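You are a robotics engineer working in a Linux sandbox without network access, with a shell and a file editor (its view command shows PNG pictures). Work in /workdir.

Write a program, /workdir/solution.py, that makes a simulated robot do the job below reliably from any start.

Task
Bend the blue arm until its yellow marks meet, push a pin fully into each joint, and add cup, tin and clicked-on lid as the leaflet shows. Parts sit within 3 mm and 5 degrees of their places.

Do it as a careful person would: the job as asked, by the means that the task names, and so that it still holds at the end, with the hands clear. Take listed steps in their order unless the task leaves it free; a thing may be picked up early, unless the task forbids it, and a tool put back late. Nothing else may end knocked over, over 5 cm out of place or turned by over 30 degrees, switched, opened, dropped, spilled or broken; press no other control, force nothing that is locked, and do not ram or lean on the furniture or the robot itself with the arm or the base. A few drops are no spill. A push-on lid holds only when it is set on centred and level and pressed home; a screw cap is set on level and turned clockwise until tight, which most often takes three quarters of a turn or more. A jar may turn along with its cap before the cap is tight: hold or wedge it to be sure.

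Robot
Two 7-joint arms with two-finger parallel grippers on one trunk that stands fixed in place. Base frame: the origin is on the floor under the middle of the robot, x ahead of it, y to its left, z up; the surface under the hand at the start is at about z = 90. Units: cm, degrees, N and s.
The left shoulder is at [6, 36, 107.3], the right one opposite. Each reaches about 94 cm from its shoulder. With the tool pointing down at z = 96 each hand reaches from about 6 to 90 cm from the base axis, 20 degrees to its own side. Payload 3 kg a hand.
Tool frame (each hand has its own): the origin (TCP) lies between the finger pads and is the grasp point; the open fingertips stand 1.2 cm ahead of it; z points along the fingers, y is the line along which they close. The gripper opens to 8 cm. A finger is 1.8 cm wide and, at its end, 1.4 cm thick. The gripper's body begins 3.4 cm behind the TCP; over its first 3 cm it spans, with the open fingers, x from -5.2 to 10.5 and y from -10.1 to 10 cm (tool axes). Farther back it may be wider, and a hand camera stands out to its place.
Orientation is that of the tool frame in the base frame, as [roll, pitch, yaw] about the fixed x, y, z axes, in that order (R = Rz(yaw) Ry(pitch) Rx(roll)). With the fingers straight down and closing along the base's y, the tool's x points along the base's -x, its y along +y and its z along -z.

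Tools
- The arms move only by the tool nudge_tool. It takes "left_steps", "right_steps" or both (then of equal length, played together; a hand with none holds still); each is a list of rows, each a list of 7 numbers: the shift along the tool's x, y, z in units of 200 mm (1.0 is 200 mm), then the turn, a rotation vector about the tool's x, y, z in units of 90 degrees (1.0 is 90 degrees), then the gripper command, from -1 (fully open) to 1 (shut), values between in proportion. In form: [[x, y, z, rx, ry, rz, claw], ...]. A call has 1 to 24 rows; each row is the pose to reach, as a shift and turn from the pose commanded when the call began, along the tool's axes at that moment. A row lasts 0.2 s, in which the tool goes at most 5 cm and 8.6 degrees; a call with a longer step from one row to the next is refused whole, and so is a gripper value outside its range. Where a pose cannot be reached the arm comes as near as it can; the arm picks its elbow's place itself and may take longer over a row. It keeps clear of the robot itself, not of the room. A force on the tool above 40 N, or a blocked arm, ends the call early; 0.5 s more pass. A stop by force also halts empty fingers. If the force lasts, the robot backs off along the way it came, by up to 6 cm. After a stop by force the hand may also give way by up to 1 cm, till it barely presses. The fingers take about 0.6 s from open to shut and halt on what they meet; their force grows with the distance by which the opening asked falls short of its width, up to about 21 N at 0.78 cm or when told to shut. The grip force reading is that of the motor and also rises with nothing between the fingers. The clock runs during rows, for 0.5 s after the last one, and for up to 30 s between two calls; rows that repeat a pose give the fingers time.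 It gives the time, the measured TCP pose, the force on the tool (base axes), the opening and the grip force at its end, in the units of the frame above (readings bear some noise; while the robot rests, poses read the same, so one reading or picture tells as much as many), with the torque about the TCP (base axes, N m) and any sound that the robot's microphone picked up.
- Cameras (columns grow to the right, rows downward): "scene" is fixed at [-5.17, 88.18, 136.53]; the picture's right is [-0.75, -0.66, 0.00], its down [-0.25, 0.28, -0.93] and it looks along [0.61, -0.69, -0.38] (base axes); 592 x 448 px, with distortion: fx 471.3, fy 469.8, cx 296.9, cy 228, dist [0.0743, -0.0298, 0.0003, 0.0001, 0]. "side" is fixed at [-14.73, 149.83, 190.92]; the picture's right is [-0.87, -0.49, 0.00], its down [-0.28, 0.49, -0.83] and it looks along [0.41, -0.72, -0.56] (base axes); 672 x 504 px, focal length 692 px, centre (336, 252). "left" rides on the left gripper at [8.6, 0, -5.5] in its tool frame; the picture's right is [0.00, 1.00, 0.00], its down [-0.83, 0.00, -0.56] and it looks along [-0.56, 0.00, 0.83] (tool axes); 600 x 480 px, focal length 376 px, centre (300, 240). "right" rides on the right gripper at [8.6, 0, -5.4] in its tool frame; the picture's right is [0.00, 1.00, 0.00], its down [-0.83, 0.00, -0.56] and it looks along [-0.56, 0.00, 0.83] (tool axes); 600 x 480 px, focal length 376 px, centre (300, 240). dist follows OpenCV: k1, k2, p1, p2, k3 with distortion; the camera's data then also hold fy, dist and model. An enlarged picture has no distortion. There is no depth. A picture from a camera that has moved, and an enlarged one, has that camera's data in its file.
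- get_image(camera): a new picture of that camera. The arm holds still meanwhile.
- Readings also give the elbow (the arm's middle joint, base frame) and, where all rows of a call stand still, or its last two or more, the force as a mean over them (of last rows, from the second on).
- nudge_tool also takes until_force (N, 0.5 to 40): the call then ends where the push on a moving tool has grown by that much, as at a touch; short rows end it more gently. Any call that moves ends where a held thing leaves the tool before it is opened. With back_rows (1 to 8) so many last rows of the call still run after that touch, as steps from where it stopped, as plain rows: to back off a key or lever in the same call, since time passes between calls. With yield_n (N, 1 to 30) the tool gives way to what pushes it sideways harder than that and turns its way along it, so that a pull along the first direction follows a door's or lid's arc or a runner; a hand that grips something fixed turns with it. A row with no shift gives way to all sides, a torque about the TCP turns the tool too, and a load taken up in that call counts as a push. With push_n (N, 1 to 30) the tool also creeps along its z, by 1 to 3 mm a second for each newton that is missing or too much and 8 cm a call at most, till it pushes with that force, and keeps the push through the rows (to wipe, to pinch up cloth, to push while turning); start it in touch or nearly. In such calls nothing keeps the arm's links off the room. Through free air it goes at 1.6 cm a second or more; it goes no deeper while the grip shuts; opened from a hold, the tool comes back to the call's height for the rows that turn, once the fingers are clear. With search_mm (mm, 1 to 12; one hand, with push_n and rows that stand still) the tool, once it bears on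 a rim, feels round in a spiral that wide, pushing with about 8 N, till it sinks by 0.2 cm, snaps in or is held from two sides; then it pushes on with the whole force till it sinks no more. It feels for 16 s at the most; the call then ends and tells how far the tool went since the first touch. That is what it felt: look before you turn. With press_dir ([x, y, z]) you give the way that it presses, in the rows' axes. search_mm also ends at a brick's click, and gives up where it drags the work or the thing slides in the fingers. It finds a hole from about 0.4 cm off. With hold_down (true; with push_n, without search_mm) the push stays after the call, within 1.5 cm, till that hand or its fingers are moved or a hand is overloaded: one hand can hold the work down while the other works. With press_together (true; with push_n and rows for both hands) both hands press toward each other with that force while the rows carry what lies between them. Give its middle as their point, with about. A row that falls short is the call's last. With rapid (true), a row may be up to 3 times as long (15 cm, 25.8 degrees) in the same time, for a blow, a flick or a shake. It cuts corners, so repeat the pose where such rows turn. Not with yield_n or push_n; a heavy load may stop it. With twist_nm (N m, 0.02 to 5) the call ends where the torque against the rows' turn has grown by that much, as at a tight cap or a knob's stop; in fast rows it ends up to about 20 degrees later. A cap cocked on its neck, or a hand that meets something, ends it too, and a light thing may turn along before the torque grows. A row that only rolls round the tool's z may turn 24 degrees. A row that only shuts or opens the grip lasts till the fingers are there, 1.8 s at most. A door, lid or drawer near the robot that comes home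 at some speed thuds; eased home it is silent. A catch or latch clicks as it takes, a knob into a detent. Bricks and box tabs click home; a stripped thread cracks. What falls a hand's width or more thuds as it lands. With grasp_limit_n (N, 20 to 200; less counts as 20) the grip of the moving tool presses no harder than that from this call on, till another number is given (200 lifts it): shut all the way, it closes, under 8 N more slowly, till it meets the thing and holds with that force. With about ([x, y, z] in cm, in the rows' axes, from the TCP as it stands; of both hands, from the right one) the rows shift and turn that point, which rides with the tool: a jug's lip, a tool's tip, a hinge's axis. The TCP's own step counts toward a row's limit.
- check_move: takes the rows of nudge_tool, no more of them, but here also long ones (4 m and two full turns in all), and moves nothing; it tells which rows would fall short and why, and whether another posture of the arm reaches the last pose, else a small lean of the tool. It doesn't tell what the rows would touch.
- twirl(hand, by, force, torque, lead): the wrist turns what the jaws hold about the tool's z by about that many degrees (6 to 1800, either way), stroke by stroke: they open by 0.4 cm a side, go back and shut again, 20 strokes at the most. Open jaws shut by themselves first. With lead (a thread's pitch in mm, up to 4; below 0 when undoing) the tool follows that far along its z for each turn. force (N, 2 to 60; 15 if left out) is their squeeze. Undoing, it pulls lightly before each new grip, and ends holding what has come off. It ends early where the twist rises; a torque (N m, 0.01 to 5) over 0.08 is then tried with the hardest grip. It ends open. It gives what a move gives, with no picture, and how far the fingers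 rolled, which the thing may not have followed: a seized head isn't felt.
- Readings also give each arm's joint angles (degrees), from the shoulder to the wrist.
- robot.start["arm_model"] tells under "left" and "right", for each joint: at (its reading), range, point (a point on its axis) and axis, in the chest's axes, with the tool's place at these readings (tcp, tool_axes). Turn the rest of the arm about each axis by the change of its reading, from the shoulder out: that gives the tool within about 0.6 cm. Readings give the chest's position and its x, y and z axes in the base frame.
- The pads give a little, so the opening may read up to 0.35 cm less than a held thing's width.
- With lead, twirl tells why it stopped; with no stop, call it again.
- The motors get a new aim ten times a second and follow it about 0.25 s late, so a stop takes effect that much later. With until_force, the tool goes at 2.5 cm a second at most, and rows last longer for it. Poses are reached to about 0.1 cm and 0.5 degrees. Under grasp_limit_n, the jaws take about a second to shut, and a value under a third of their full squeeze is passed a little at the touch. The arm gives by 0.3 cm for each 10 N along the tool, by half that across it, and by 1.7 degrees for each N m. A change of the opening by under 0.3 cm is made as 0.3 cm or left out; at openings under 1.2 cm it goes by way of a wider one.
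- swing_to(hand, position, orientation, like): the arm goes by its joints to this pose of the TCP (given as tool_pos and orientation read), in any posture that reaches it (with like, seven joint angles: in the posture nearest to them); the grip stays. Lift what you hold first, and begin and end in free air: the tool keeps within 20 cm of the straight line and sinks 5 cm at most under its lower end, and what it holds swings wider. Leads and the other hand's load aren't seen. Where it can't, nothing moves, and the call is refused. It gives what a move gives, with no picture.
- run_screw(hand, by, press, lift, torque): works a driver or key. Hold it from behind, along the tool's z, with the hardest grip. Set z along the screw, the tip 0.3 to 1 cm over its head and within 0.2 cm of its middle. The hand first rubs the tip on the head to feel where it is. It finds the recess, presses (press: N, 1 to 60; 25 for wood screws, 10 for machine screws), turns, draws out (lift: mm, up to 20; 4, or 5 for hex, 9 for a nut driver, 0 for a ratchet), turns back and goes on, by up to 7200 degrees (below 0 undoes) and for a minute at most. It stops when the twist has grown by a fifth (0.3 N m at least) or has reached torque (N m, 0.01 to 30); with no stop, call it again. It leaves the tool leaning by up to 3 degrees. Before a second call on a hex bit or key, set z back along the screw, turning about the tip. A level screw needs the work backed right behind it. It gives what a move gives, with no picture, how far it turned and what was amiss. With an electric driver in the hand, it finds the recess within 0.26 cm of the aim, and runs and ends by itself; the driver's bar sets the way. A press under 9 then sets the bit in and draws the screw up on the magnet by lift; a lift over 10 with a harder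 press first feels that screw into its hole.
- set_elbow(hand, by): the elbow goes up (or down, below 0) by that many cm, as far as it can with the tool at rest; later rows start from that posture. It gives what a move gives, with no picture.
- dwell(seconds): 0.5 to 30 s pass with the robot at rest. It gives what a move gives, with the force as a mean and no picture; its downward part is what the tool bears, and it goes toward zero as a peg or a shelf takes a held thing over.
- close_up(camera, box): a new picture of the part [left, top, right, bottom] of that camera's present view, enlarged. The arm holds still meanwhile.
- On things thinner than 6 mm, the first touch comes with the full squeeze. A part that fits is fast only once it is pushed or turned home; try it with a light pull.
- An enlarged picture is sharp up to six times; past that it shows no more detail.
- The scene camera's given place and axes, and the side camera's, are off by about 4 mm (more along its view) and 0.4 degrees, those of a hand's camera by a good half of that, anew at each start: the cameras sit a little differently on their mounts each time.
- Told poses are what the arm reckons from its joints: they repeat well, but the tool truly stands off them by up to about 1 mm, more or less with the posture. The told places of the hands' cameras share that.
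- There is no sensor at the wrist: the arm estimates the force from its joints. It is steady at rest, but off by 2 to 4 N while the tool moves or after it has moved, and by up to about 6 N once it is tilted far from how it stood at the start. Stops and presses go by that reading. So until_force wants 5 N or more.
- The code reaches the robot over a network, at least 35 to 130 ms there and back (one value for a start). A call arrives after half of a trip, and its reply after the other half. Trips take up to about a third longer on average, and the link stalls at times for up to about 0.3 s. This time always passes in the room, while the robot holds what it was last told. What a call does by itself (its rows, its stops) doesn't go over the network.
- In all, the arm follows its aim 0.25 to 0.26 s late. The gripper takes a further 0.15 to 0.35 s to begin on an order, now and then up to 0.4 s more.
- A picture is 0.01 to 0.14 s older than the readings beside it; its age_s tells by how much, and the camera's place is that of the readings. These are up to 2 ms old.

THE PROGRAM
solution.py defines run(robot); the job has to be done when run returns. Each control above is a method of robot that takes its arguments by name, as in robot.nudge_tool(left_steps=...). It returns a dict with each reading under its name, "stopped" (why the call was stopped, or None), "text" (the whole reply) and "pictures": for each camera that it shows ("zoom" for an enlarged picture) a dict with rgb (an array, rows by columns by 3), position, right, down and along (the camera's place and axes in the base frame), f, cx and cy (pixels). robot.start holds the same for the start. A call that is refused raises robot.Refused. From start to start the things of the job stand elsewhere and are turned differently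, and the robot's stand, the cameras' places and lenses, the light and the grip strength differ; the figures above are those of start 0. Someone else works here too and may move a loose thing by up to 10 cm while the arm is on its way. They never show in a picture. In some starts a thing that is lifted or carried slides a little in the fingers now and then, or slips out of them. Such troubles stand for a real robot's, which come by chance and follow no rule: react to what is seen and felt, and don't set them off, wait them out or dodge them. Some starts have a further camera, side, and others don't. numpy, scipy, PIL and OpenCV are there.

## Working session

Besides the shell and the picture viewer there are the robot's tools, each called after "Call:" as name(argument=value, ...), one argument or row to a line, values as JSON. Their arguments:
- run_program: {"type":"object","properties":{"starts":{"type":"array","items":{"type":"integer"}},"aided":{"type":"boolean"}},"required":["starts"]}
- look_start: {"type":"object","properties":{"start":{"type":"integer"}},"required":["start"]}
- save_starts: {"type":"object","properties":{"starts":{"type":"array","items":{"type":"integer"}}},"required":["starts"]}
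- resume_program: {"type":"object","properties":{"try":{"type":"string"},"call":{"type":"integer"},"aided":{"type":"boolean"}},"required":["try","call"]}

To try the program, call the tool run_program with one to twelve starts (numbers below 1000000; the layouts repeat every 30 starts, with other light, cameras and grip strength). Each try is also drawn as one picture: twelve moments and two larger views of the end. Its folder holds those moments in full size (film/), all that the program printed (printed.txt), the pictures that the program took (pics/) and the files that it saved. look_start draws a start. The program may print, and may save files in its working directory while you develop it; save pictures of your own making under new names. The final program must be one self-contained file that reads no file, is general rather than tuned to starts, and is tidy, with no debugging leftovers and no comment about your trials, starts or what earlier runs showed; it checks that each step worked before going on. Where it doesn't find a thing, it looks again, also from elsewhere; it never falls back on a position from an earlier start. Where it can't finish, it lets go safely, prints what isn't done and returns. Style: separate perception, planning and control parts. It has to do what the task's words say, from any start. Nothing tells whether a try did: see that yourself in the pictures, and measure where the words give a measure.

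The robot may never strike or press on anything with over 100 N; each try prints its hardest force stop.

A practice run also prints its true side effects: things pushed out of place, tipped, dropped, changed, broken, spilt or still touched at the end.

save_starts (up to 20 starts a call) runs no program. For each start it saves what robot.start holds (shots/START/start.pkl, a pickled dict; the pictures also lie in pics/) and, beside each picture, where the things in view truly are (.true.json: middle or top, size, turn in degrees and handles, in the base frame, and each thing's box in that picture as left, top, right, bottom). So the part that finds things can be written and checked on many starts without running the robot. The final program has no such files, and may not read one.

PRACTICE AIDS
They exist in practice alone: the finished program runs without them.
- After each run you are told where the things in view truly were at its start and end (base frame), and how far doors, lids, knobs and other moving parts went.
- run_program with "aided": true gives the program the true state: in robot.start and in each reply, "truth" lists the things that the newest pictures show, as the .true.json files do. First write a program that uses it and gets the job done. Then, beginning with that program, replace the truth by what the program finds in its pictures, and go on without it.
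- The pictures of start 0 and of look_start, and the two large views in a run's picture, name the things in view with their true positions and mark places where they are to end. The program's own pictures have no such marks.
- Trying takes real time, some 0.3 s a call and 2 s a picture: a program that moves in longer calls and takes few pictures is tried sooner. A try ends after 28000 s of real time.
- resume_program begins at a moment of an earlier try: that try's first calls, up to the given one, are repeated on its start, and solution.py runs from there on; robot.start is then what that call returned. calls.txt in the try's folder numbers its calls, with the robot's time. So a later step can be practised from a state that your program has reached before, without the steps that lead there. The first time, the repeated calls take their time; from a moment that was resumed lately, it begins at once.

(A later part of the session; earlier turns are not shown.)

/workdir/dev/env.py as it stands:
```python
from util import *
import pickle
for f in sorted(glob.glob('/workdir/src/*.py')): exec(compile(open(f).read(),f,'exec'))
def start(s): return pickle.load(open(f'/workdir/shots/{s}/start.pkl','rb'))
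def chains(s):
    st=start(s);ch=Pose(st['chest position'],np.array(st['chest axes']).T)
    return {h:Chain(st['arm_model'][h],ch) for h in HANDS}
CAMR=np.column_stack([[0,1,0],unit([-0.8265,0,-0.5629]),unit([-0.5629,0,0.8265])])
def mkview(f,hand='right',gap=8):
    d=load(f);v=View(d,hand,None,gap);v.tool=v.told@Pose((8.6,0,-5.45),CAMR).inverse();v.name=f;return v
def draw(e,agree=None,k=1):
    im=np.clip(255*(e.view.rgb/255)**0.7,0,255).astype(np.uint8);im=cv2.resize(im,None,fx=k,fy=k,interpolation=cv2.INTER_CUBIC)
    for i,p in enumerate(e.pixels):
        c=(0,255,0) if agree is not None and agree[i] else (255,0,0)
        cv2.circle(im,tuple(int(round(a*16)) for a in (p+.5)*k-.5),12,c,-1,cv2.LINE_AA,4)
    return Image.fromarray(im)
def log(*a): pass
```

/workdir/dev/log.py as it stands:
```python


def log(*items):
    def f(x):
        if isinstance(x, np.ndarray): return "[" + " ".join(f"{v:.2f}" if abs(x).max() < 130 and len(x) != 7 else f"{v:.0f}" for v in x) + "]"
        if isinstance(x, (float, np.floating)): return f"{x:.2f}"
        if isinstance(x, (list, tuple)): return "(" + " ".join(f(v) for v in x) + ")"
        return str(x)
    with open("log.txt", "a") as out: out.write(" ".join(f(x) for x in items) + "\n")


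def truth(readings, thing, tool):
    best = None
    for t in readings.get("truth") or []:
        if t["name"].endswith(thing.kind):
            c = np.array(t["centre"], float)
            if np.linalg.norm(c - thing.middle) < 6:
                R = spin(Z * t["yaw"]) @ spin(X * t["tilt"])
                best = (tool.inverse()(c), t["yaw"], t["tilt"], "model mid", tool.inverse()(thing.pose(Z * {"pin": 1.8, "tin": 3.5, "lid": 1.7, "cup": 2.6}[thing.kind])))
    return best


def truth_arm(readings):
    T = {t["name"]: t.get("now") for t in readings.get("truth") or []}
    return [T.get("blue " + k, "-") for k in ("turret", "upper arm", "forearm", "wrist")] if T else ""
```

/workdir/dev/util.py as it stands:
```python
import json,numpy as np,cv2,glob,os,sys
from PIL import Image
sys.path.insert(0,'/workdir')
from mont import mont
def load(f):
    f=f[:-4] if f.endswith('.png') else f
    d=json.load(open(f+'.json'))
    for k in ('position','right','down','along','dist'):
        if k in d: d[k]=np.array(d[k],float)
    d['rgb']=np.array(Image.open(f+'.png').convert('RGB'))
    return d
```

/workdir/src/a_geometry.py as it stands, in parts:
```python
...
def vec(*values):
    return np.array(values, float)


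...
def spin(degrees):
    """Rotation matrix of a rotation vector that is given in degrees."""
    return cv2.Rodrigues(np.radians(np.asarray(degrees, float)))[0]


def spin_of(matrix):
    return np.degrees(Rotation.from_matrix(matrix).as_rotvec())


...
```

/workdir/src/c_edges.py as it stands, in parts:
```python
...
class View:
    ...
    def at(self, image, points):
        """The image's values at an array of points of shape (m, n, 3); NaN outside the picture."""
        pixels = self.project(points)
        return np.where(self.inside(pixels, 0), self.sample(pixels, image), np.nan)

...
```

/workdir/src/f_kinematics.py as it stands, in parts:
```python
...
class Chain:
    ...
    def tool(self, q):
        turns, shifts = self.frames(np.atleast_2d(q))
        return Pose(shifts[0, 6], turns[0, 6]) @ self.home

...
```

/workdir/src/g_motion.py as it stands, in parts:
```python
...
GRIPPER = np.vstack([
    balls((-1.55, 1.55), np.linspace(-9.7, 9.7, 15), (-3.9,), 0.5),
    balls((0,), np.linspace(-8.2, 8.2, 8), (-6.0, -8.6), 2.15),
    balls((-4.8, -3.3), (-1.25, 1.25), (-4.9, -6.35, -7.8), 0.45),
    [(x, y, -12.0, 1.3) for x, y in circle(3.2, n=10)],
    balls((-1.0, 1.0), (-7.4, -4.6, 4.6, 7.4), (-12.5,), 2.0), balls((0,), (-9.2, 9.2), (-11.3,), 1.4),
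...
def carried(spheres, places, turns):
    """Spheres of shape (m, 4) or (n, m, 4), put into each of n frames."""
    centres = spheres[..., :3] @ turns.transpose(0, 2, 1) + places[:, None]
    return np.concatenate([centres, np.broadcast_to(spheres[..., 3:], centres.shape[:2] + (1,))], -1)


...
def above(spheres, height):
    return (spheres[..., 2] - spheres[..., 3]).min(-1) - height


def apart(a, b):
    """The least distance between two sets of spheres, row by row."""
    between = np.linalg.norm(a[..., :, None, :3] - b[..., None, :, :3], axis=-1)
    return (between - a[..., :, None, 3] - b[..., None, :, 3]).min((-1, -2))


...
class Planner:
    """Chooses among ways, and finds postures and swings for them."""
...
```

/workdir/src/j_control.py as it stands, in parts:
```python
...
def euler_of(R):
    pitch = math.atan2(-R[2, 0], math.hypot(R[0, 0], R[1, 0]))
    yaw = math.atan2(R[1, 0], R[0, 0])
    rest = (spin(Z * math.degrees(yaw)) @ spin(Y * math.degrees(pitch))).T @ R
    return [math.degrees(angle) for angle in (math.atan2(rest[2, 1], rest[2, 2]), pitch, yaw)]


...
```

```bash
cd /workdir/dev; cat > sw8.py <<'E'
from env import *
np.set_printoptions(linewidth=200,suppress=True,precision=1)
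for s,a,b,g in ((135,vec(63.5, 5.8, -13.4, 123.9, -18.6, 56.8, 94.1),vec(47,29,6,85,-10,82,0),vec(55,55,26,59,-92,102,-66)),
                  (137,vec(-50.8,-50.2,92.4,113.8,38.2,69.2,76.3),vec(-88,-30,122,98,23,89,-12),vec(-62,-38,112,116,-52,55,-60))):
    P=Planner(start(s));ch=P.chains['right'];A,B,G=ch.tool(a),ch.tool(b),ch.tool(g)
    print('pos',A.p,B.p,G.p);d=G.p-A.p;t=(B.p-A.p)@d/(d@d);print(' t %.2f off'%t,B.p-A.p-t*d)
    print('euler',np.array(euler_of(A.R)),np.array(euler_of(B.R)),np.array(euler_of(G.R)))
    w=spin_of(G.R@A.R.T);print('world rotvec to goal',w,np.linalg.norm(w),'to stop',spin_of(B.R@A.R.T))
    for name,ww in (('short',w),('long',w*(1-360/np.linalg.norm(w)))):
        print(name,min((np.linalg.norm(spin_of(B.R.T@spin(ww*t)@A.R)).round(1),t.round(2)) for t in np.linspace(0,1,51)))
    L=np.linspace(a,g,21);pl=P.bodies['right'].at(L);sp=pl[0];bd=P.bodies['right']
    print('z',pl[1][:,2]);print('tool z down',pl[2][:,2,2])
    print('self far',apart(sp[:,bd.far:],sp[:,bd.near:bd.middle]));print('self mid',apart(sp[:,bd.middle:],sp[:,:bd.near]))
    print('hand-forearm',apart(sp[:,bd.far:],sp[:,bd.middle:bd.middle+2]))
    print('lowest',above(carried(GRIPPER,pl[1],pl[2]),0))
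E
python3 sw8.py
```

```text
pos [43.2  2.  98.9] [ 47.5  12.6 100.8] [ 51.7  25.4 105. ]
 t 0.45 off [ 0.5  0.1 -0.8]
euler [-173.    16.1  148.1] [-173.5  -15.9 -125.5] [179.3 -75.4 -29.4]
world rotvec to goal [-104.1   73.8  123.9] 177.8780794083696 to stop [-6.3 34.6 84. ]
short (np.float64(45.4), np.float64(0.46))
long (np.float64(91.0), np.float64(0.0))
z [ 98.9  99.   99.2  99.3  99.5  99.6  99.8 100.  100.3 100.5 100.8 101.2 101.5 101.9 102.3 102.7 103.2 103.6 104.1 104.5 105. ]
tool z down [-1.  -0.9 -0.9 -0.9 -0.8 -0.8 -0.8 -0.7 -0.7 -0.7 -0.6 -0.6 -0.5 -0.5 -0.5 -0.4 -0.4 -0.4 -0.3 -0.3 -0.3]
self far [15.7 15.8 16.  16.2 16.6 17.1 17.6 17.6 16.9 16.3 15.9 15.7 15.6 15.7 15.9 15.1 14.2 13.3 12.5 11.8 11.2]
self mid [27.  27.4 27.8 27.9 28.1 28.3 28.4 28.6 28.8 28.9 29.1 29.2 29.4 29.5 29.6 29.8 29.9 30.  30.1 30.2 30.2]
hand-forearm [2.7 3.3 4.  4.7 5.4 5.9 5.7 5.7 5.9 5.3 4.6 4.  3.3 2.7 2.2 1.8 1.4 1.3 1.2 1.4 1.6]
lowest [100.2  99.4  98.6  97.8  97.   96.3  95.7  95.3  95.1  94.8  94.7  94.8  95.2  95.7  96.4  97.3  98.4  99.6 100.1 100.4 100.7]
pos [ 41.1   8.5 101.4] [ 46.1   3.3 102.1] [ 51.3   5.5 104.4]
 t 0.56 off [-0.8 -3.6 -1. ]
euler [-179.9   14.8  130.4] [ 179.5  -21.9 -140.4] [176.6 -75.2 -26.4]
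world rotvec to goal [  90.3  -75.9 -115.9] 165.37603227364693 to stop [ 4.2 40.4 85.8]
short (np.float64(94.9), np.float64(0.0))
long (np.float64(51.9), np.float64(0.42))
z [101.4 101.3 101.2 101.1 101.1 101.2 101.3 101.5 101.7 101.9 102.1 102.4 102.7 102.9 103.2 103.4 103.7 103.9 104.1 104.3 104.4]
tool z down [-1.  -0.9 -0.9 -0.9 -0.9 -0.8 -0.8 -0.8 -0.7 -0.7 -0.6 -0.6 -0.6 -0.5 -0.5 -0.4 -0.4 -0.4 -0.3 -0.3 -0.3]
self far [15.4 15.9 16.5 17.  17.7 18.3 18.4 18.3 18.2 18.2 18.4 18.6 19.  18.6 18.  17.5 17.  16.6 16.3 16.  15.9]
self mid [32.  31.8 31.6 31.3 31.  30.8 30.5 30.2 29.9 29.6 29.3 29.  28.7 28.4 28.1 27.8 27.5 27.2 26.9 26.5 26.2]
hand-forearm [4.2 4.7 5.3 5.9 5.8 5.7 5.8 5.9 5.3 4.7 4.1 3.6 3.  2.6 2.1 1.8 1.5 1.3 1.2 1.3 1.4]
lowest [103.  102.3 101.7 100.9  99.9  99.   98.2  97.5  96.9  96.6  96.3  96.1  96.   96.2  96.6  97.2  98.1  99.1 100.1 100.1 100.2]
```

```bash
cd /workdir; ls; ls src dev; wc -l src/*; cat final.sh build.sh
```

```text
__pycache__
build.sh
dev
final.sh
mont.py
pics
runs
shots
solution.py
src
start0
tab.py
dev:
ba0.py
c1.py
c10.py
c11.py
c12.py
c13.py
c14.py
c15.py
c16.py
c2.py
c3.py
c4.py
c5.py
c6.py
c7.py
c8.py
c9.py
cam.npy
cast.py
data.py
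e1.py
e2.py
e3.py
e4.py
e5.py
e6.py
e7.py
e8.py
ed.py
env.py
fitpin.py
fitrev.py
fitshape.py
gen.py
handview.py
hard.txt
hardset.py
ih1.py
ih10.py
ih11.py
ih12.py
ih13.py
ih2.py
ih3.py
ih4.py
ih5.py
ih6.py
ih7.py
ih8.py
ih9.py
ihdata.py
ik1.py
lib0.py
lib1.py
log.py
null1.py
ov.py
ov2.py
ov3.py
s_cup.py
s_cup2.py
s_drop.py
s_search.py
s_see.py
shape.json
shape0.py
sl.sh
solution_036.py
src_backup_1030
sv13.py
sv13b.py
sv14.py
sv15.py
sv16.py
sw1.py
sw2.py
sw3.py
sw4.py
sw5.py
sw6.py
sw7.py
sw8.py
t1.py
t2.py
t3.py
t4.py
tb.py
tc.py
tf.py
th.py
th1.py
th2.py
th3.py
th4.py
th5.py
tpick.py
tpin0.py
tpin1.py
tplan.py
tq.py
tr.py
tscene.py
tv.py
tv2.py
util.py
v1.py

src:
a_geometry.py
b_shapes.py
c_edges.py
d_find.py
d_parts.py
e_tracker.py
f_kinematics.py
g_motion.py
g_move_looks.py
h_ways.py
j_control.py
k_job.py
   222 src/a_geometry.py
   232 src/b_shapes.py
   224 src/c_edges.py
   104 src/d_find.py
   116 src/d_parts.py
   213 src/e_tracker.py
    64 src/f_kinematics.py
   283 src/g_motion.py
    27 src/g_move_looks.py
   442 src/h_ways.py
   175 src/j_control.py
   494 src/k_job.py
  2596 total
#!/bin/sh
cd /workdir; cat src/*.py | grep -v '^ *log(\|# dev$' > solution.py
cd /workdir; cat src/*.py dev/log.py > solution.py; python3 -m py_compile solution.py
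```

```bash
cd /workdir; cat src/g_motion.py
```

```text
# --------------------------------------------------------------------------
# Planning: keeping clear of things
# --------------------------------------------------------------------------

# The room that fingers, gripper and arm must keep, and what all of them keep more in a swing.
FINGER_ROOM, GRIPPER_ROOM, ARM_ROOM, SWING_ROOM = 0.12, 0.4, 1.2, 2.0
JOINT_ROOM = 6.0


def balls(xs, ys, zs, radius):
    return np.array([(x, y, z, radius) for x in xs for y in ys for z in zs], float)


GRIPPER = np.vstack([
    balls((-1.55, 1.55), np.linspace(-9.7, 9.7, 15), (-3.9,), 0.5),
    balls((0,), np.linspace(-8.2, 8.2, 8), (-6.0, -8.6), 2.15),
    balls((-4.8, -3.3), (-1.25, 1.25), (-4.9, -6.35, -7.8), 0.45),
    [(x, y, -12.0, 1.3) for x, y in circle(3.2, n=10)],
    balls((-1.0, 1.0), (-7.4, -4.6, 4.6, 7.4), (-12.5,), 2.0), balls((0,), (-9.2, 9.2), (-11.3,), 1.4),
    [(0, 0, -9.0, 3.3), (0, 0, -14.5, 4.5), (8.9, 0, -6.6, 2.1), (6.0, 0, -8.0, 0.9), (4.2, 0, -8.8, 0.9)],
]) + (0, 0, 0, GRIPPER_ROOM)


def finger_balls(gap):
    """Points on both fingers, with the room that they need as radius."""
    sections = ((1.2, 0.41, (0, 0.7, 1.4)), (1.06, 0.75, (0, 0.7, 1.4)), (0.6, 0.88, (0, 1.4)),
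                (-0.55, 0.88, (0, 1.45)), (-1.5, 1.0, (0.8, 2.1)), (-2.4, 1.05, (1.0, 2.6)), (-3.4, 1.05, (2.6,)))
    return np.vstack([balls((-half, half), [side * (gap / 2 + y) for y in ys for side in (1, -1)], (z,), FINGER_ROOM)
                      for z, half, ys in sections])


def carried(spheres, places, turns):
    """Spheres of shape (m, 4) or (n, m, 4), put into each of n frames."""
    centres = spheres[..., :3] @ turns.transpose(0, 2, 1) + places[:, None]
    return np.concatenate([centres, np.broadcast_to(spheres[..., 3:], centres.shape[:2] + (1,))], -1)


def clearance(spheres, obstacles, reach=4.0):
    """For each row of spheres, the least distance from the obstacles, up to reach."""
    centres, radii = spheres[..., :3].reshape(-1, 3), spheres[..., 3].reshape(-1)
    x, y, z = np.ascontiguousarray(centres.T)
    pad = radii + reach
    least = np.full(len(centres), reach)
    for solid, pose in obstacles:
        corners = pose(solid.corners)
        low, high = corners.min(0), corners.max(0)
        near = np.flatnonzero((z - pad < high[2]) & (y - pad < high[1]) & (y + pad > low[1])
                              & (x - pad < high[0]) & (x + pad > low[0]))
        if len(near):
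            apart = solid.clearance((centres[near] - pose.p) @ pose.R) - radii[near]
            least[near] = np.minimum(least[near], apart)
    return least.reshape(spheres.shape[:-1]).min(-1)


def above(spheres, height):
    return (spheres[..., 2] - spheres[..., 3]).min(-1) - height


def apart(a, b):
    """The least distance between two sets of spheres, row by row."""
    between = np.linalg.norm(a[..., :, None, :3] - b[..., None, :, :3], axis=-1)
    return (between - a[..., :, None, 3] - b[..., None, :, 3]).min((-1, -2))


class Body:
    """Spheres that cover one of the robot's arms."""

    def __init__(self, chain):
        self.chain = chain
        shoulder, upper, elbow, wrist = chain.points[1:5]
        mirror = np.sign(chain.axes[4] @ (wrist - elbow))
        ahead, side, tool = mirror * chain.axes[4], mirror * chain.axes[5], chain.home
        motor = tool(Z * -20.7)
        near = [(0, shoulder - 12 * Z, 7), (0, shoulder - 24 * Z, 9), (1, shoulder - 6 * chain.axes[1], 7),
                (1, shoulder + 6 * chain.axes[1], 7)]
        near += [(2, shoulder + (upper - shoulder) * share, 6.5) for share in (0.3, 0.55, 0.8)]
        middle = [(2, elbow + chain.axes[3] * out, 6.3) for out in (-5, 5)]
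        middle += [(4, wrist - ahead * back + side * out, radius)
                   for back, out, radius in ((30, 0, 6.2), (22, 1.5, 6.0), (15, 6, 4.3))]
        far = [(4, wrist - 8 * ahead + 8.5 * side, 4.0), (4, wrist + 8 * side, 5.8), (4, wrist + 3 * side, 5.4),
               (5, wrist - side, 4.8), (5, (wrist + motor) / 2 - tool.z, 5.4), (5, motor - 3.5 * tool.z, 5.0),
               (5, motor + tool.z, 4.8)]
        hand = [(6, tool(centre), radius) for centre, radius in (
            ((0, 0, -1), 4.5), ((0, -7, -7), 4.5), ((0, 7, -7), 4.5), ((-1, 0, -8), 5), ((8.5, 0, -7), 2.6),
            ((0, -6.5, -12), 3.2), ((0, 6.5, -12), 3.2))]
        parts = near + middle + far + hand
        self.links = np.array([link for link, _, _ in parts])
        self.spheres = np.array([(*centre, radius) for _, centre, radius in parts])
        self.near, self.middle, self.far = np.cumsum([len(near), len(middle), len(far)])

    def at(self, q):
        """The spheres, the tool's places and the tool's axes for joint angles of shape (n, 7)."""
        R, p = self.chain.frames(q)
        spheres = np.tile(self.spheres, (len(q), 1, 1))
        spheres[..., :3] = np.einsum("nmab,mb->nma", R[:, self.links], self.spheres[:, :3]) + p[:, self.links]
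        return spheres, p[:, 6] + R[:, 6] @ self.chain.home.p, R[:, 6] @ self.chain.home.R


class Step:
    """One pose of a way, with the fingers' gap, the load, and what is to be kept clear of there.

    The gripper and the arm keep clear of the obstacles and of the touched solids, the fingers of
    the obstacles only. The load's spheres are given in the tool's frame.
    """

    def __init__(self, pose, gap, obstacles, touched=(), load=None, room=0.0):
        self.pose, self.gap, self.load, self.room = pose, gap, load, room
        self.obstacles, self.touched = obstacles, touched


class Way:
    """Steps for a hand to go through in straight lines. The first and last lie in free air."""

    def __init__(self, steps, cost, choice=None, group=None, thing=None, hold=None, goal=None):
        self.steps, self.cost, self.choice, self.group = steps, cost, choice, group
        self.thing, self.hold, self.goal = thing, hold, goal
        self.hand = self.joints = None

    @property
    def poses(self):
        return [step.pose for step in self.steps]

    def with_room(self, share, leeway=0.0):
        """This way, asking for only a share of the extra room that its ends keep, less some leeway."""
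        for step in self.steps:
            step.room = share * step.room - leeway
        return self


class Planner:
    """Chooses among ways, and finds postures and swings for them."""

    def __init__(self, start):
        chest = Pose(start["chest position"], np.array(start["chest axes"], float).T)
        self.chains = {hand: Chain(start["arm_model"][hand], chest) for hand in HANDS}
        self.bodies = {hand: Body(self.chains[hand]) for hand in HANDS}
        self.stands = np.array([(*picture["position"], 8.0) for name, picture in start["pictures"].items()
                                if name not in HANDS]).reshape(-1, 4)
        self.floor = TABLE
        self.random = np.random.default_rng(0)

    def hand_slack(self, steps):
        """For steps among the same obstacles: the room to spare, and that from the table."""
        places = np.array([step.pose.p for step in steps])
        turns = np.array([step.pose.R for step in steps])
        outlines = {gap: finger_balls(gap) for gap in {step.gap for step in steps}}
        fingers = np.array([outlines[step.gap] for step in steps])
        if steps[0].load is not None:
            fingers = np.concatenate([fingers, [step.load for step in steps]], 1)
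        fingers, gripper = carried(fingers, places, turns), carried(GRIPPER, places, turns)
        first = steps[0]
        slack = np.minimum(clearance(fingers, first.obstacles),
                           clearance(gripper, list(first.obstacles) + list(first.touched)))
        slack = np.minimum(slack, above(gripper, self.floor))
        return slack - first.room, above(fingers, self.floor) - first.room

    def arm_slack(self, hand, q, postures, obstacles):
        """The room that the arm's links have to spare from the things, the table and the robot."""
        body = self.bodies[hand]
        spheres = body.at(q)[0]
        links = spheres[:, body.near:body.far]
        other = np.vstack([self.bodies[OTHER[hand]].at(postures[OTHER[hand]][None])[0][0], self.stands])
        return np.min([clearance(links, obstacles, 6.0) - ARM_ROOM, above(links, self.floor) - ARM_ROOM,
                       links[..., 0].min(1) + 14, apart(spheres[:, body.near:], other) - 3,
                       apart(spheres[:, body.middle:], spheres[:, :body.near]) - 1,
                       apart(spheres[:, body.far:], spheres[:, body.near:body.middle]) + 1], 0)

    def clear_ways(self, ways):
        """The ways on which the hand touches nothing, made dearer the closer they pass."""
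        least = np.full(len(ways), 1.5)
        left = np.arange(len(ways))
        for k in np.argsort([step.room for step in ways[0].steps], kind="stable") if ways else ():
            if len(left):
                slack, height = self.hand_slack([ways[i].steps[k] for i in left])
                least[left] = np.minimum(least[left], slack + ways[0].steps[k].room / 2)
                left = left[(slack > 0) & (height > 0)]
        for i in left:
            ways[i].cost += 1.5 * (1.5 - least[i]) ** 2
        return [ways[i] for i in left]

    def track(self, hand, ways, q, postures, lenient=False):
        """What it costs the arm to go through each way from its posture q; inf where it cannot."""
        chain = self.chains[hand]
        least_room, least_slack, rounds = (JOINT_ROOM / 3, -ARM_ROOM / 3, 8) if lenient else (JOINT_ROOM, 0.0, 4)
        room, slack, bend = chain.room(q), np.full(len(q), 4.0), np.full(len(q), 20.0)
        for k, step in enumerate(ways[0].steps):
            live = np.flatnonzero((room > least_room) & (slack > least_slack))
            if len(live):
                poses = [ways[i].steps[k].pose for i in live]
                q[live], reached = chain.solve(np.array([pose.p for pose in poses]),
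                                               np.array([pose.R for pose in poses]), q[live], rounds)
                room[live] = np.minimum(room[live], np.where(reached, chain.room(q[live]), 0))
                solids = list(step.obstacles) + list(step.touched)
                slack[live] = np.minimum(slack[live], self.arm_slack(hand, q[live], postures, solids) - step.room)
                bend[live] = np.minimum(bend[live], chain.wrist_bend(q[live]))
        cost = 3 * np.maximum(0, 1 - room / 30) ** 2 + 2 * (1 - slack / 4) ** 2 + 1.5 * (1 - bend / 20) ** 2
        return np.where((room > least_room) & (slack > least_slack), cost, np.inf)

    def reachable(self, hand, ways, postures, keep=10, seeds=8):
        """Copies of the cheapest clear ways of each group that a hand can take, with a posture for each."""
        chain, now = self.chains[hand], postures[hand]
        groups = {}
        for way in sorted(ways, key=lambda way: way.cost):
            groups.setdefault(way.group, []).append(way)
        tried = [way for group in groups.values() for way in group[:keep] for _ in range(seeds)]
        if not tried:
            return []
        q = chain.at + self.random.normal(size=(len(tried), 7)) * (40, 20, 40, 20, 60, 30, 0)
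        q[:, 6] = self.random.uniform(chain.low[6], chain.high[6], len(q))
        q[::seeds] = now
        q, reached = chain.solve(np.array([way.steps[0].pose.p for way in tried]),
                                 np.array([way.steps[0].pose.R for way in tried]),
                                 np.clip(q, chain.low + 5, chain.high - 5), 30)
        costs = self.track(hand, tried, q.copy(), postures) + 0.004 * np.linalg.norm(q - now, axis=1)
        costs = np.where(reached, costs, np.inf).reshape(-1, seeds)
        found = []
        for row, best in enumerate(costs.argmin(1)):
            if np.isfinite(costs[row, best]):
                way = copy.copy(tried[row * seeds])
                way.hand, way.joints, way.cost = hand, q[row * seeds + best], way.cost + costs[row, best]
                found.append(way)
        return sorted(found, key=lambda way: way.cost)

    def still_open(self, hand, way, postures):
        """Whether a way can be taken from the posture that the arm has now, with less to spare than was planned."""
        log("   open", bool(self.clear_ways([copy.copy(way.with_room(0.0, 0.0))])), self.track(hand, [way], postures[hand][None].copy(), postures)[0])
        return bool(self.clear_ways([way.with_room(0.0, 0.08)])) and np.isfinite(
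            self.track(hand, [way], postures[hand][None].copy(), postures, lenient=True)[0])

    def swing_slack(self, hand, q, postures, step):
        _, places, turns = self.bodies[hand].at(q)
        outline = [GRIPPER, finger_balls(step.gap)] + ([] if step.load is None else [step.load])
        spheres = carried(np.vstack(outline), places, turns)
        over_table = places[:, 0] - (-np.inf if step.load is None else AREA_X[0])
        return np.min([clearance(spheres, step.obstacles), above(spheres, self.floor), over_table,
                       self.arm_slack(hand, q, postures, step.obstacles)], 0)

    def route(self, hand, goal, postures, step, roundabout=False):
        """Postures that lead to the goal by straight joint moves through free air, or None."""
        chain, start = self.chains[hand], postures[hand]
        ends = self.swing_slack(hand, np.array([start, goal]), postures, step)

        def free(a, b):
            q = np.linspace(a, b, 2 + int(np.abs(b - a).max() / 2.5))
            wanted = np.min([np.full(len(q), SWING_ROOM + 1.0)] + [
                slack - 0.4 + 0.04 * np.abs(q - end).max(1) for slack, end in zip(ends, (start, goal))], 0)
            return (self.swing_slack(hand, q, postures, step) > wanted).all()

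        trees = [[[start]], [[goal]]]
        paths = [[start, goal]] if not roundabout and free(start, goal) else []
        for attempt in range(0 if paths else 500):
            if len(paths) >= 4 or (paths and attempt > 80):
                break
            centre = start + (goal - start) * self.random.uniform()
            via = np.clip(centre + self.random.normal(size=7) * min(45, 12 + 0.4 * attempt),
                          chain.low + 10, chain.high - 10)
            if self.swing_slack(hand, via[None], postures, step)[0] > SWING_ROOM + 1.0:
                nearest = [min(tree, key=lambda path: np.linalg.norm(path[-1] - via)) for tree in trees]
                joined = [free(path[-1], via) for path in nearest]
                if all(joined):
                    paths.append(nearest[0] + [via] + nearest[1][::-1])
                elif any(joined):
                    trees[joined.index(True)].append(nearest[joined.index(True)] + [via])
        if not paths:
            return None
        path = min(paths, key=lambda path: np.linalg.norm(np.diff(path, axis=0), axis=1).sum())
        hops, i = [], 0
        while i < len(path) - 1:
            j = next(j for j in range(len(path) - 1, i, -1)
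                     if j == i + 1 or (not roundabout and free(path[i], path[j])))
            hops, i = hops + self.hops(hand, path[i], path[j]), j
        return hops

    def hops(self, hand, a, b):
        """A joint move cut into pieces in which the tool neither strays nor sinks much."""
        places = self.bodies[hand].at(np.linspace(a, b, 13))[1]
        strays = np.linalg.norm(places - np.linspace(places[0], places[-1], 13), axis=1).max()
        sinks = min(places[0, 2], places[-1, 2]) - places[:, 2].min()
        if strays < 13 and sinks < 3:
            return [b]
        return self.hops(hand, a, (a + b) / 2) + self.hops(hand, (a + b) / 2, b)
```

```bash
cd /workdir; cat src/j_control.py src/g_move_looks.py
```

```text
# --------------------------------------------------------------------------
# Control: the robot's hands and cameras
# --------------------------------------------------------------------------


class Setback(Exception):
    """A step did not work out and is to be tried afresh."""


class Contact(Setback):
    """The arm met something where it should not have."""


class Refusal(Setback):
    """The robot would not carry a call out."""


def euler_of(R):
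    pitch = math.atan2(-R[2, 0], math.hypot(R[0, 0], R[1, 0]))
    yaw = math.atan2(R[1, 0], R[0, 0])
    rest = (spin(Z * math.degrees(yaw)) @ spin(Y * math.degrees(pitch))).T @ R
    return [math.degrees(angle) for angle in (math.atan2(rest[2, 1], rest[2, 2]), pitch, yaw)]


class Hand:
    """One arm with its gripper and camera; the readings are shared with the other one."""

    def __init__(self, robot, name, readings):
        self.robot, self.name, self.readings = robot, name, readings
        self.aim = self.pose
        self.opening = self.gap
        self.heard = ""

    def reading(self, what):
        return np.array(self.readings[f"{self.name}_{what}"], float)

    @property
    def pose(self):
        turn = Rotation.from_euler("xyz", self.reading("orientation"), degrees=True)
        return Pose(self.reading("tool_pos"), turn.as_matrix())

    @property
    def joints(self):
        return self.reading("joint angles")

    @property
    def gap(self):
        return float(self.reading("finger_gap"))

    @property
    def force(self):
        return self.reading("force")

    def call(self, control, **arguments):
        try:
            reply = getattr(self.robot, control)(**arguments)
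        except self.robot.Refused as refusal:
            raise Refusal(f"{control} was refused: {refusal}") from None
        self.readings.update(reply)
        self.heard += "".join(line for line in reply["text"].splitlines() if line.startswith("heard"))
        if "heard" in reply["text"]: log("  HEARD", [line for line in reply["text"].splitlines() if line.startswith("heard")])  # dev
        return reply

    def follow(self, poses, **guard):
        """Go through closely spaced poses. Tells whether a force or a block ended that early."""
        for first in range(0, len(poses), 24):
            some = poses[first:first + 24]
            moves = [self.aim.inverse() @ pose for pose in some]
            claw = min(1.0, max(-1.0, 1 - self.opening / 4))
            rows = [[*map(float, move.p / 20), *map(float, spin_of(move.R) / 90), claw] for move in moves]
            reply = self.call("nudge_tool", **{f"{self.name}_steps": rows}, **guard)
            self.aim = some[-1]
            if reply["stopped"]:
                self.aim = self.pose
                return True
        return False

    def go(self, *poses, pace=2.5, **guard):
        """Go through the poses in straight lines, pace cm a row, and come to rest."""
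        rows = []
        for pose in poses:
            rows += (rows[-1] if rows else self.aim).line_to(pose, pace, min(7.0, 4 * pace))
        return self.follow(rows + rows[-1:], **guard)

    def turn_about(self, pivot, axis, angle):
        """Carry what is held round an axis, making up for the arm's give. Tells how far it went."""
        start, hinge = self.aim, Pose(pivot, axes_along(axis))
        first, asked, gone = azimuth(hinge.inverse()(self.pose.p)), 0.0, 0.0
        for _ in range(4):
            more = angle - gone
            if abs(more) < 0.2 or abs(asked + more - angle) > 5:
                break
            turns = np.linspace(asked, asked + more, 2 + int(abs(more) / 2.5))[1:]
            arc = [hinge @ Pose(R=spin(Z * turn)) @ hinge.inverse() @ start for turn in turns]
            stopped = self.follow(arc + arc[-1:])
            asked, gone = asked + more, (azimuth(hinge.inverse()(self.pose.p)) - first + 180) % 360 - 180
            if stopped:
                break
        return gone

    def feel_in(self, way):
        """Press lightly along a direction, and feel round for the hole that lies there."""
        self.follow([self.aim] * 2, push_n=10.0, search_mm=6.0, press_dir=(way @ self.aim.R).tolist())
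        self.aim = self.pose

    def set_gap(self, gap):
        if gap != self.opening:
            self.opening = gap
            self.follow([self.aim] * 3)

    def swing(self, pose, joints):
        before = self.joints  # dev
        reply = self.call("swing_to", hand=self.name, position=pose.p.tolist(), orientation=euler_of(pose.R),
                          like=joints.tolist())
        log("   swing", self.name, before, joints, self.joints, "off", np.abs(self.joints - joints).max(), reply["t"], reply["text"].splitlines()[0][:150] if not reply["text"].startswith("t:") else "")
        self.aim = self.pose if reply["stopped"] else pose
        if reply["stopped"]:
            raise Contact(f"a swing was stopped: {reply['stopped']}")

    def picture(self, box=None):
        if box is None:
            shot = self.call("get_image", camera=self.name)["pictures"][self.name]
        else:
            shot = self.call("close_up", camera=self.name, box=[float(edge) for edge in box])["pictures"]["zoom"]
        return View(shot, self.name, self.pose, self.gap)


class Mover:
    """Takes one hand at a time to where its next way begins, while the other one waits aside."""

    def __init__(self, robot):
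        self.readings = dict(robot.start)
        self.hands = {name: Hand(robot, name, self.readings) for name in HANDS}
        self.planner = Planner(robot.start)
        self.rests = {name: Pose((34, 52 * SIDE[name], 130), axes(-Z, -X)) for name in HANDS}
        self.parked = {name: chain.solve(self.rests[name].p[None], self.rests[name].R[None], chain.at[None])[0][0]
                       for name, chain in self.planner.chains.items()}

    def postures(self, name):
        """The posture of this arm, and that in which the other one will wait."""
        return {name: self.hands[name].joints, OTHER[name]: self.parked[OTHER[name]]}

    def cheapest(self, batches, names=HANDS, keep=24, seeds=8):
        """Among batches of ways, the cheapest clear one that a hand can take, or None."""
        ways = [way for batch in batches for way in self.planner.clear_ways(batch)]
        found = [way for name in names for way in self.planner.reachable(name, ways, self.postures(name), keep, seeds)]
        return min(found, key=lambda way: way.cost, default=None)

    def swing(self, name, joints, step):
        hand, chain = self.hands[name], self.planner.chains[name]
        for attempt in range(3):
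            route = self.planner.route(name, joints, {n: self.hands[n].joints for n in HANDS}, step, attempt > 0)
            if route is None:
                raise Setback("no free route")
            try:
                for q in route[:-1]:
                    hand.swing(chain.tool(q), q)
                return hand.swing(step.pose, joints)
            except Refusal:
                continue
        raise Setback("the swings were refused")

    def park(self, name, obstacles):
        hand = self.hands[name]
        if hand.aim.distance(self.rests[name])[0] > 1:
            self.swing(name, self.parked[name], Step(self.rests[name], hand.gap, obstacles))

    def begin(self, way):
        """Bring the way's hand to its first pose."""
        first = way.steps[0]
        self.park(OTHER[way.hand], first.obstacles)
        self.swing(way.hand, way.joints, first)
        return self.hands[way.hand]


# --------------------------------------------------------------------------
# Planning: where to look from
# --------------------------------------------------------------------------

# What the hands keep out of until the things on the table have been found.
UNKNOWN = [(box(45, 110, -60, 70, TABLE, TABLE + 31), Pose())]
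# The first looks, each as the hand, the camera's place and the point it aims at.
SURVEY = (("right", vec(32, -42, 138), vec(56, -38, TABLE)), ("right", vec(36, -12, 138), vec(62, -4, TABLE)),
          ("right", vec(50, -28, 140), vec(78, 6, TABLE + 6)), ("left", vec(38, 14, 138), vec(68, 20, TABLE)),
          ("left", vec(52, 44, 141), vec(78, 18, TABLE + 4)), ("left", vec(34, 46, 138), vec(58, 38, TABLE)))


def look_ways(eye, target, obstacles, hiders=()):
    """Poses of an open hand whose camera sees the target from near the given place."""
    frame, distance = axes_along(eye - target), np.linalg.norm(eye - target)
    ways = []
    for tilt, turn in [(0, 0)] + list(itertools.product((12, 25, 40), range(0, 360, 60))):
        out = frame @ spin(heading(turn) * tilt) @ Z
        place = target + distance * out
        if first_hit(hiders, place, (target - place)[None])[0][0] > 1 - 1.0 / distance:
            for roll in range(-135, 181, 45):
                camera = Pose(place, axes(-out, Y if abs(out[1]) < 0.9 else X) @ spin(Z * roll))
                step = Step(camera @ CAMERA.inverse(), 8.0, obstacles, room=SWING_ROOM)
                ways.append(Way([step], tilt / 8 + abs(roll) / 200))
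    return ways
```

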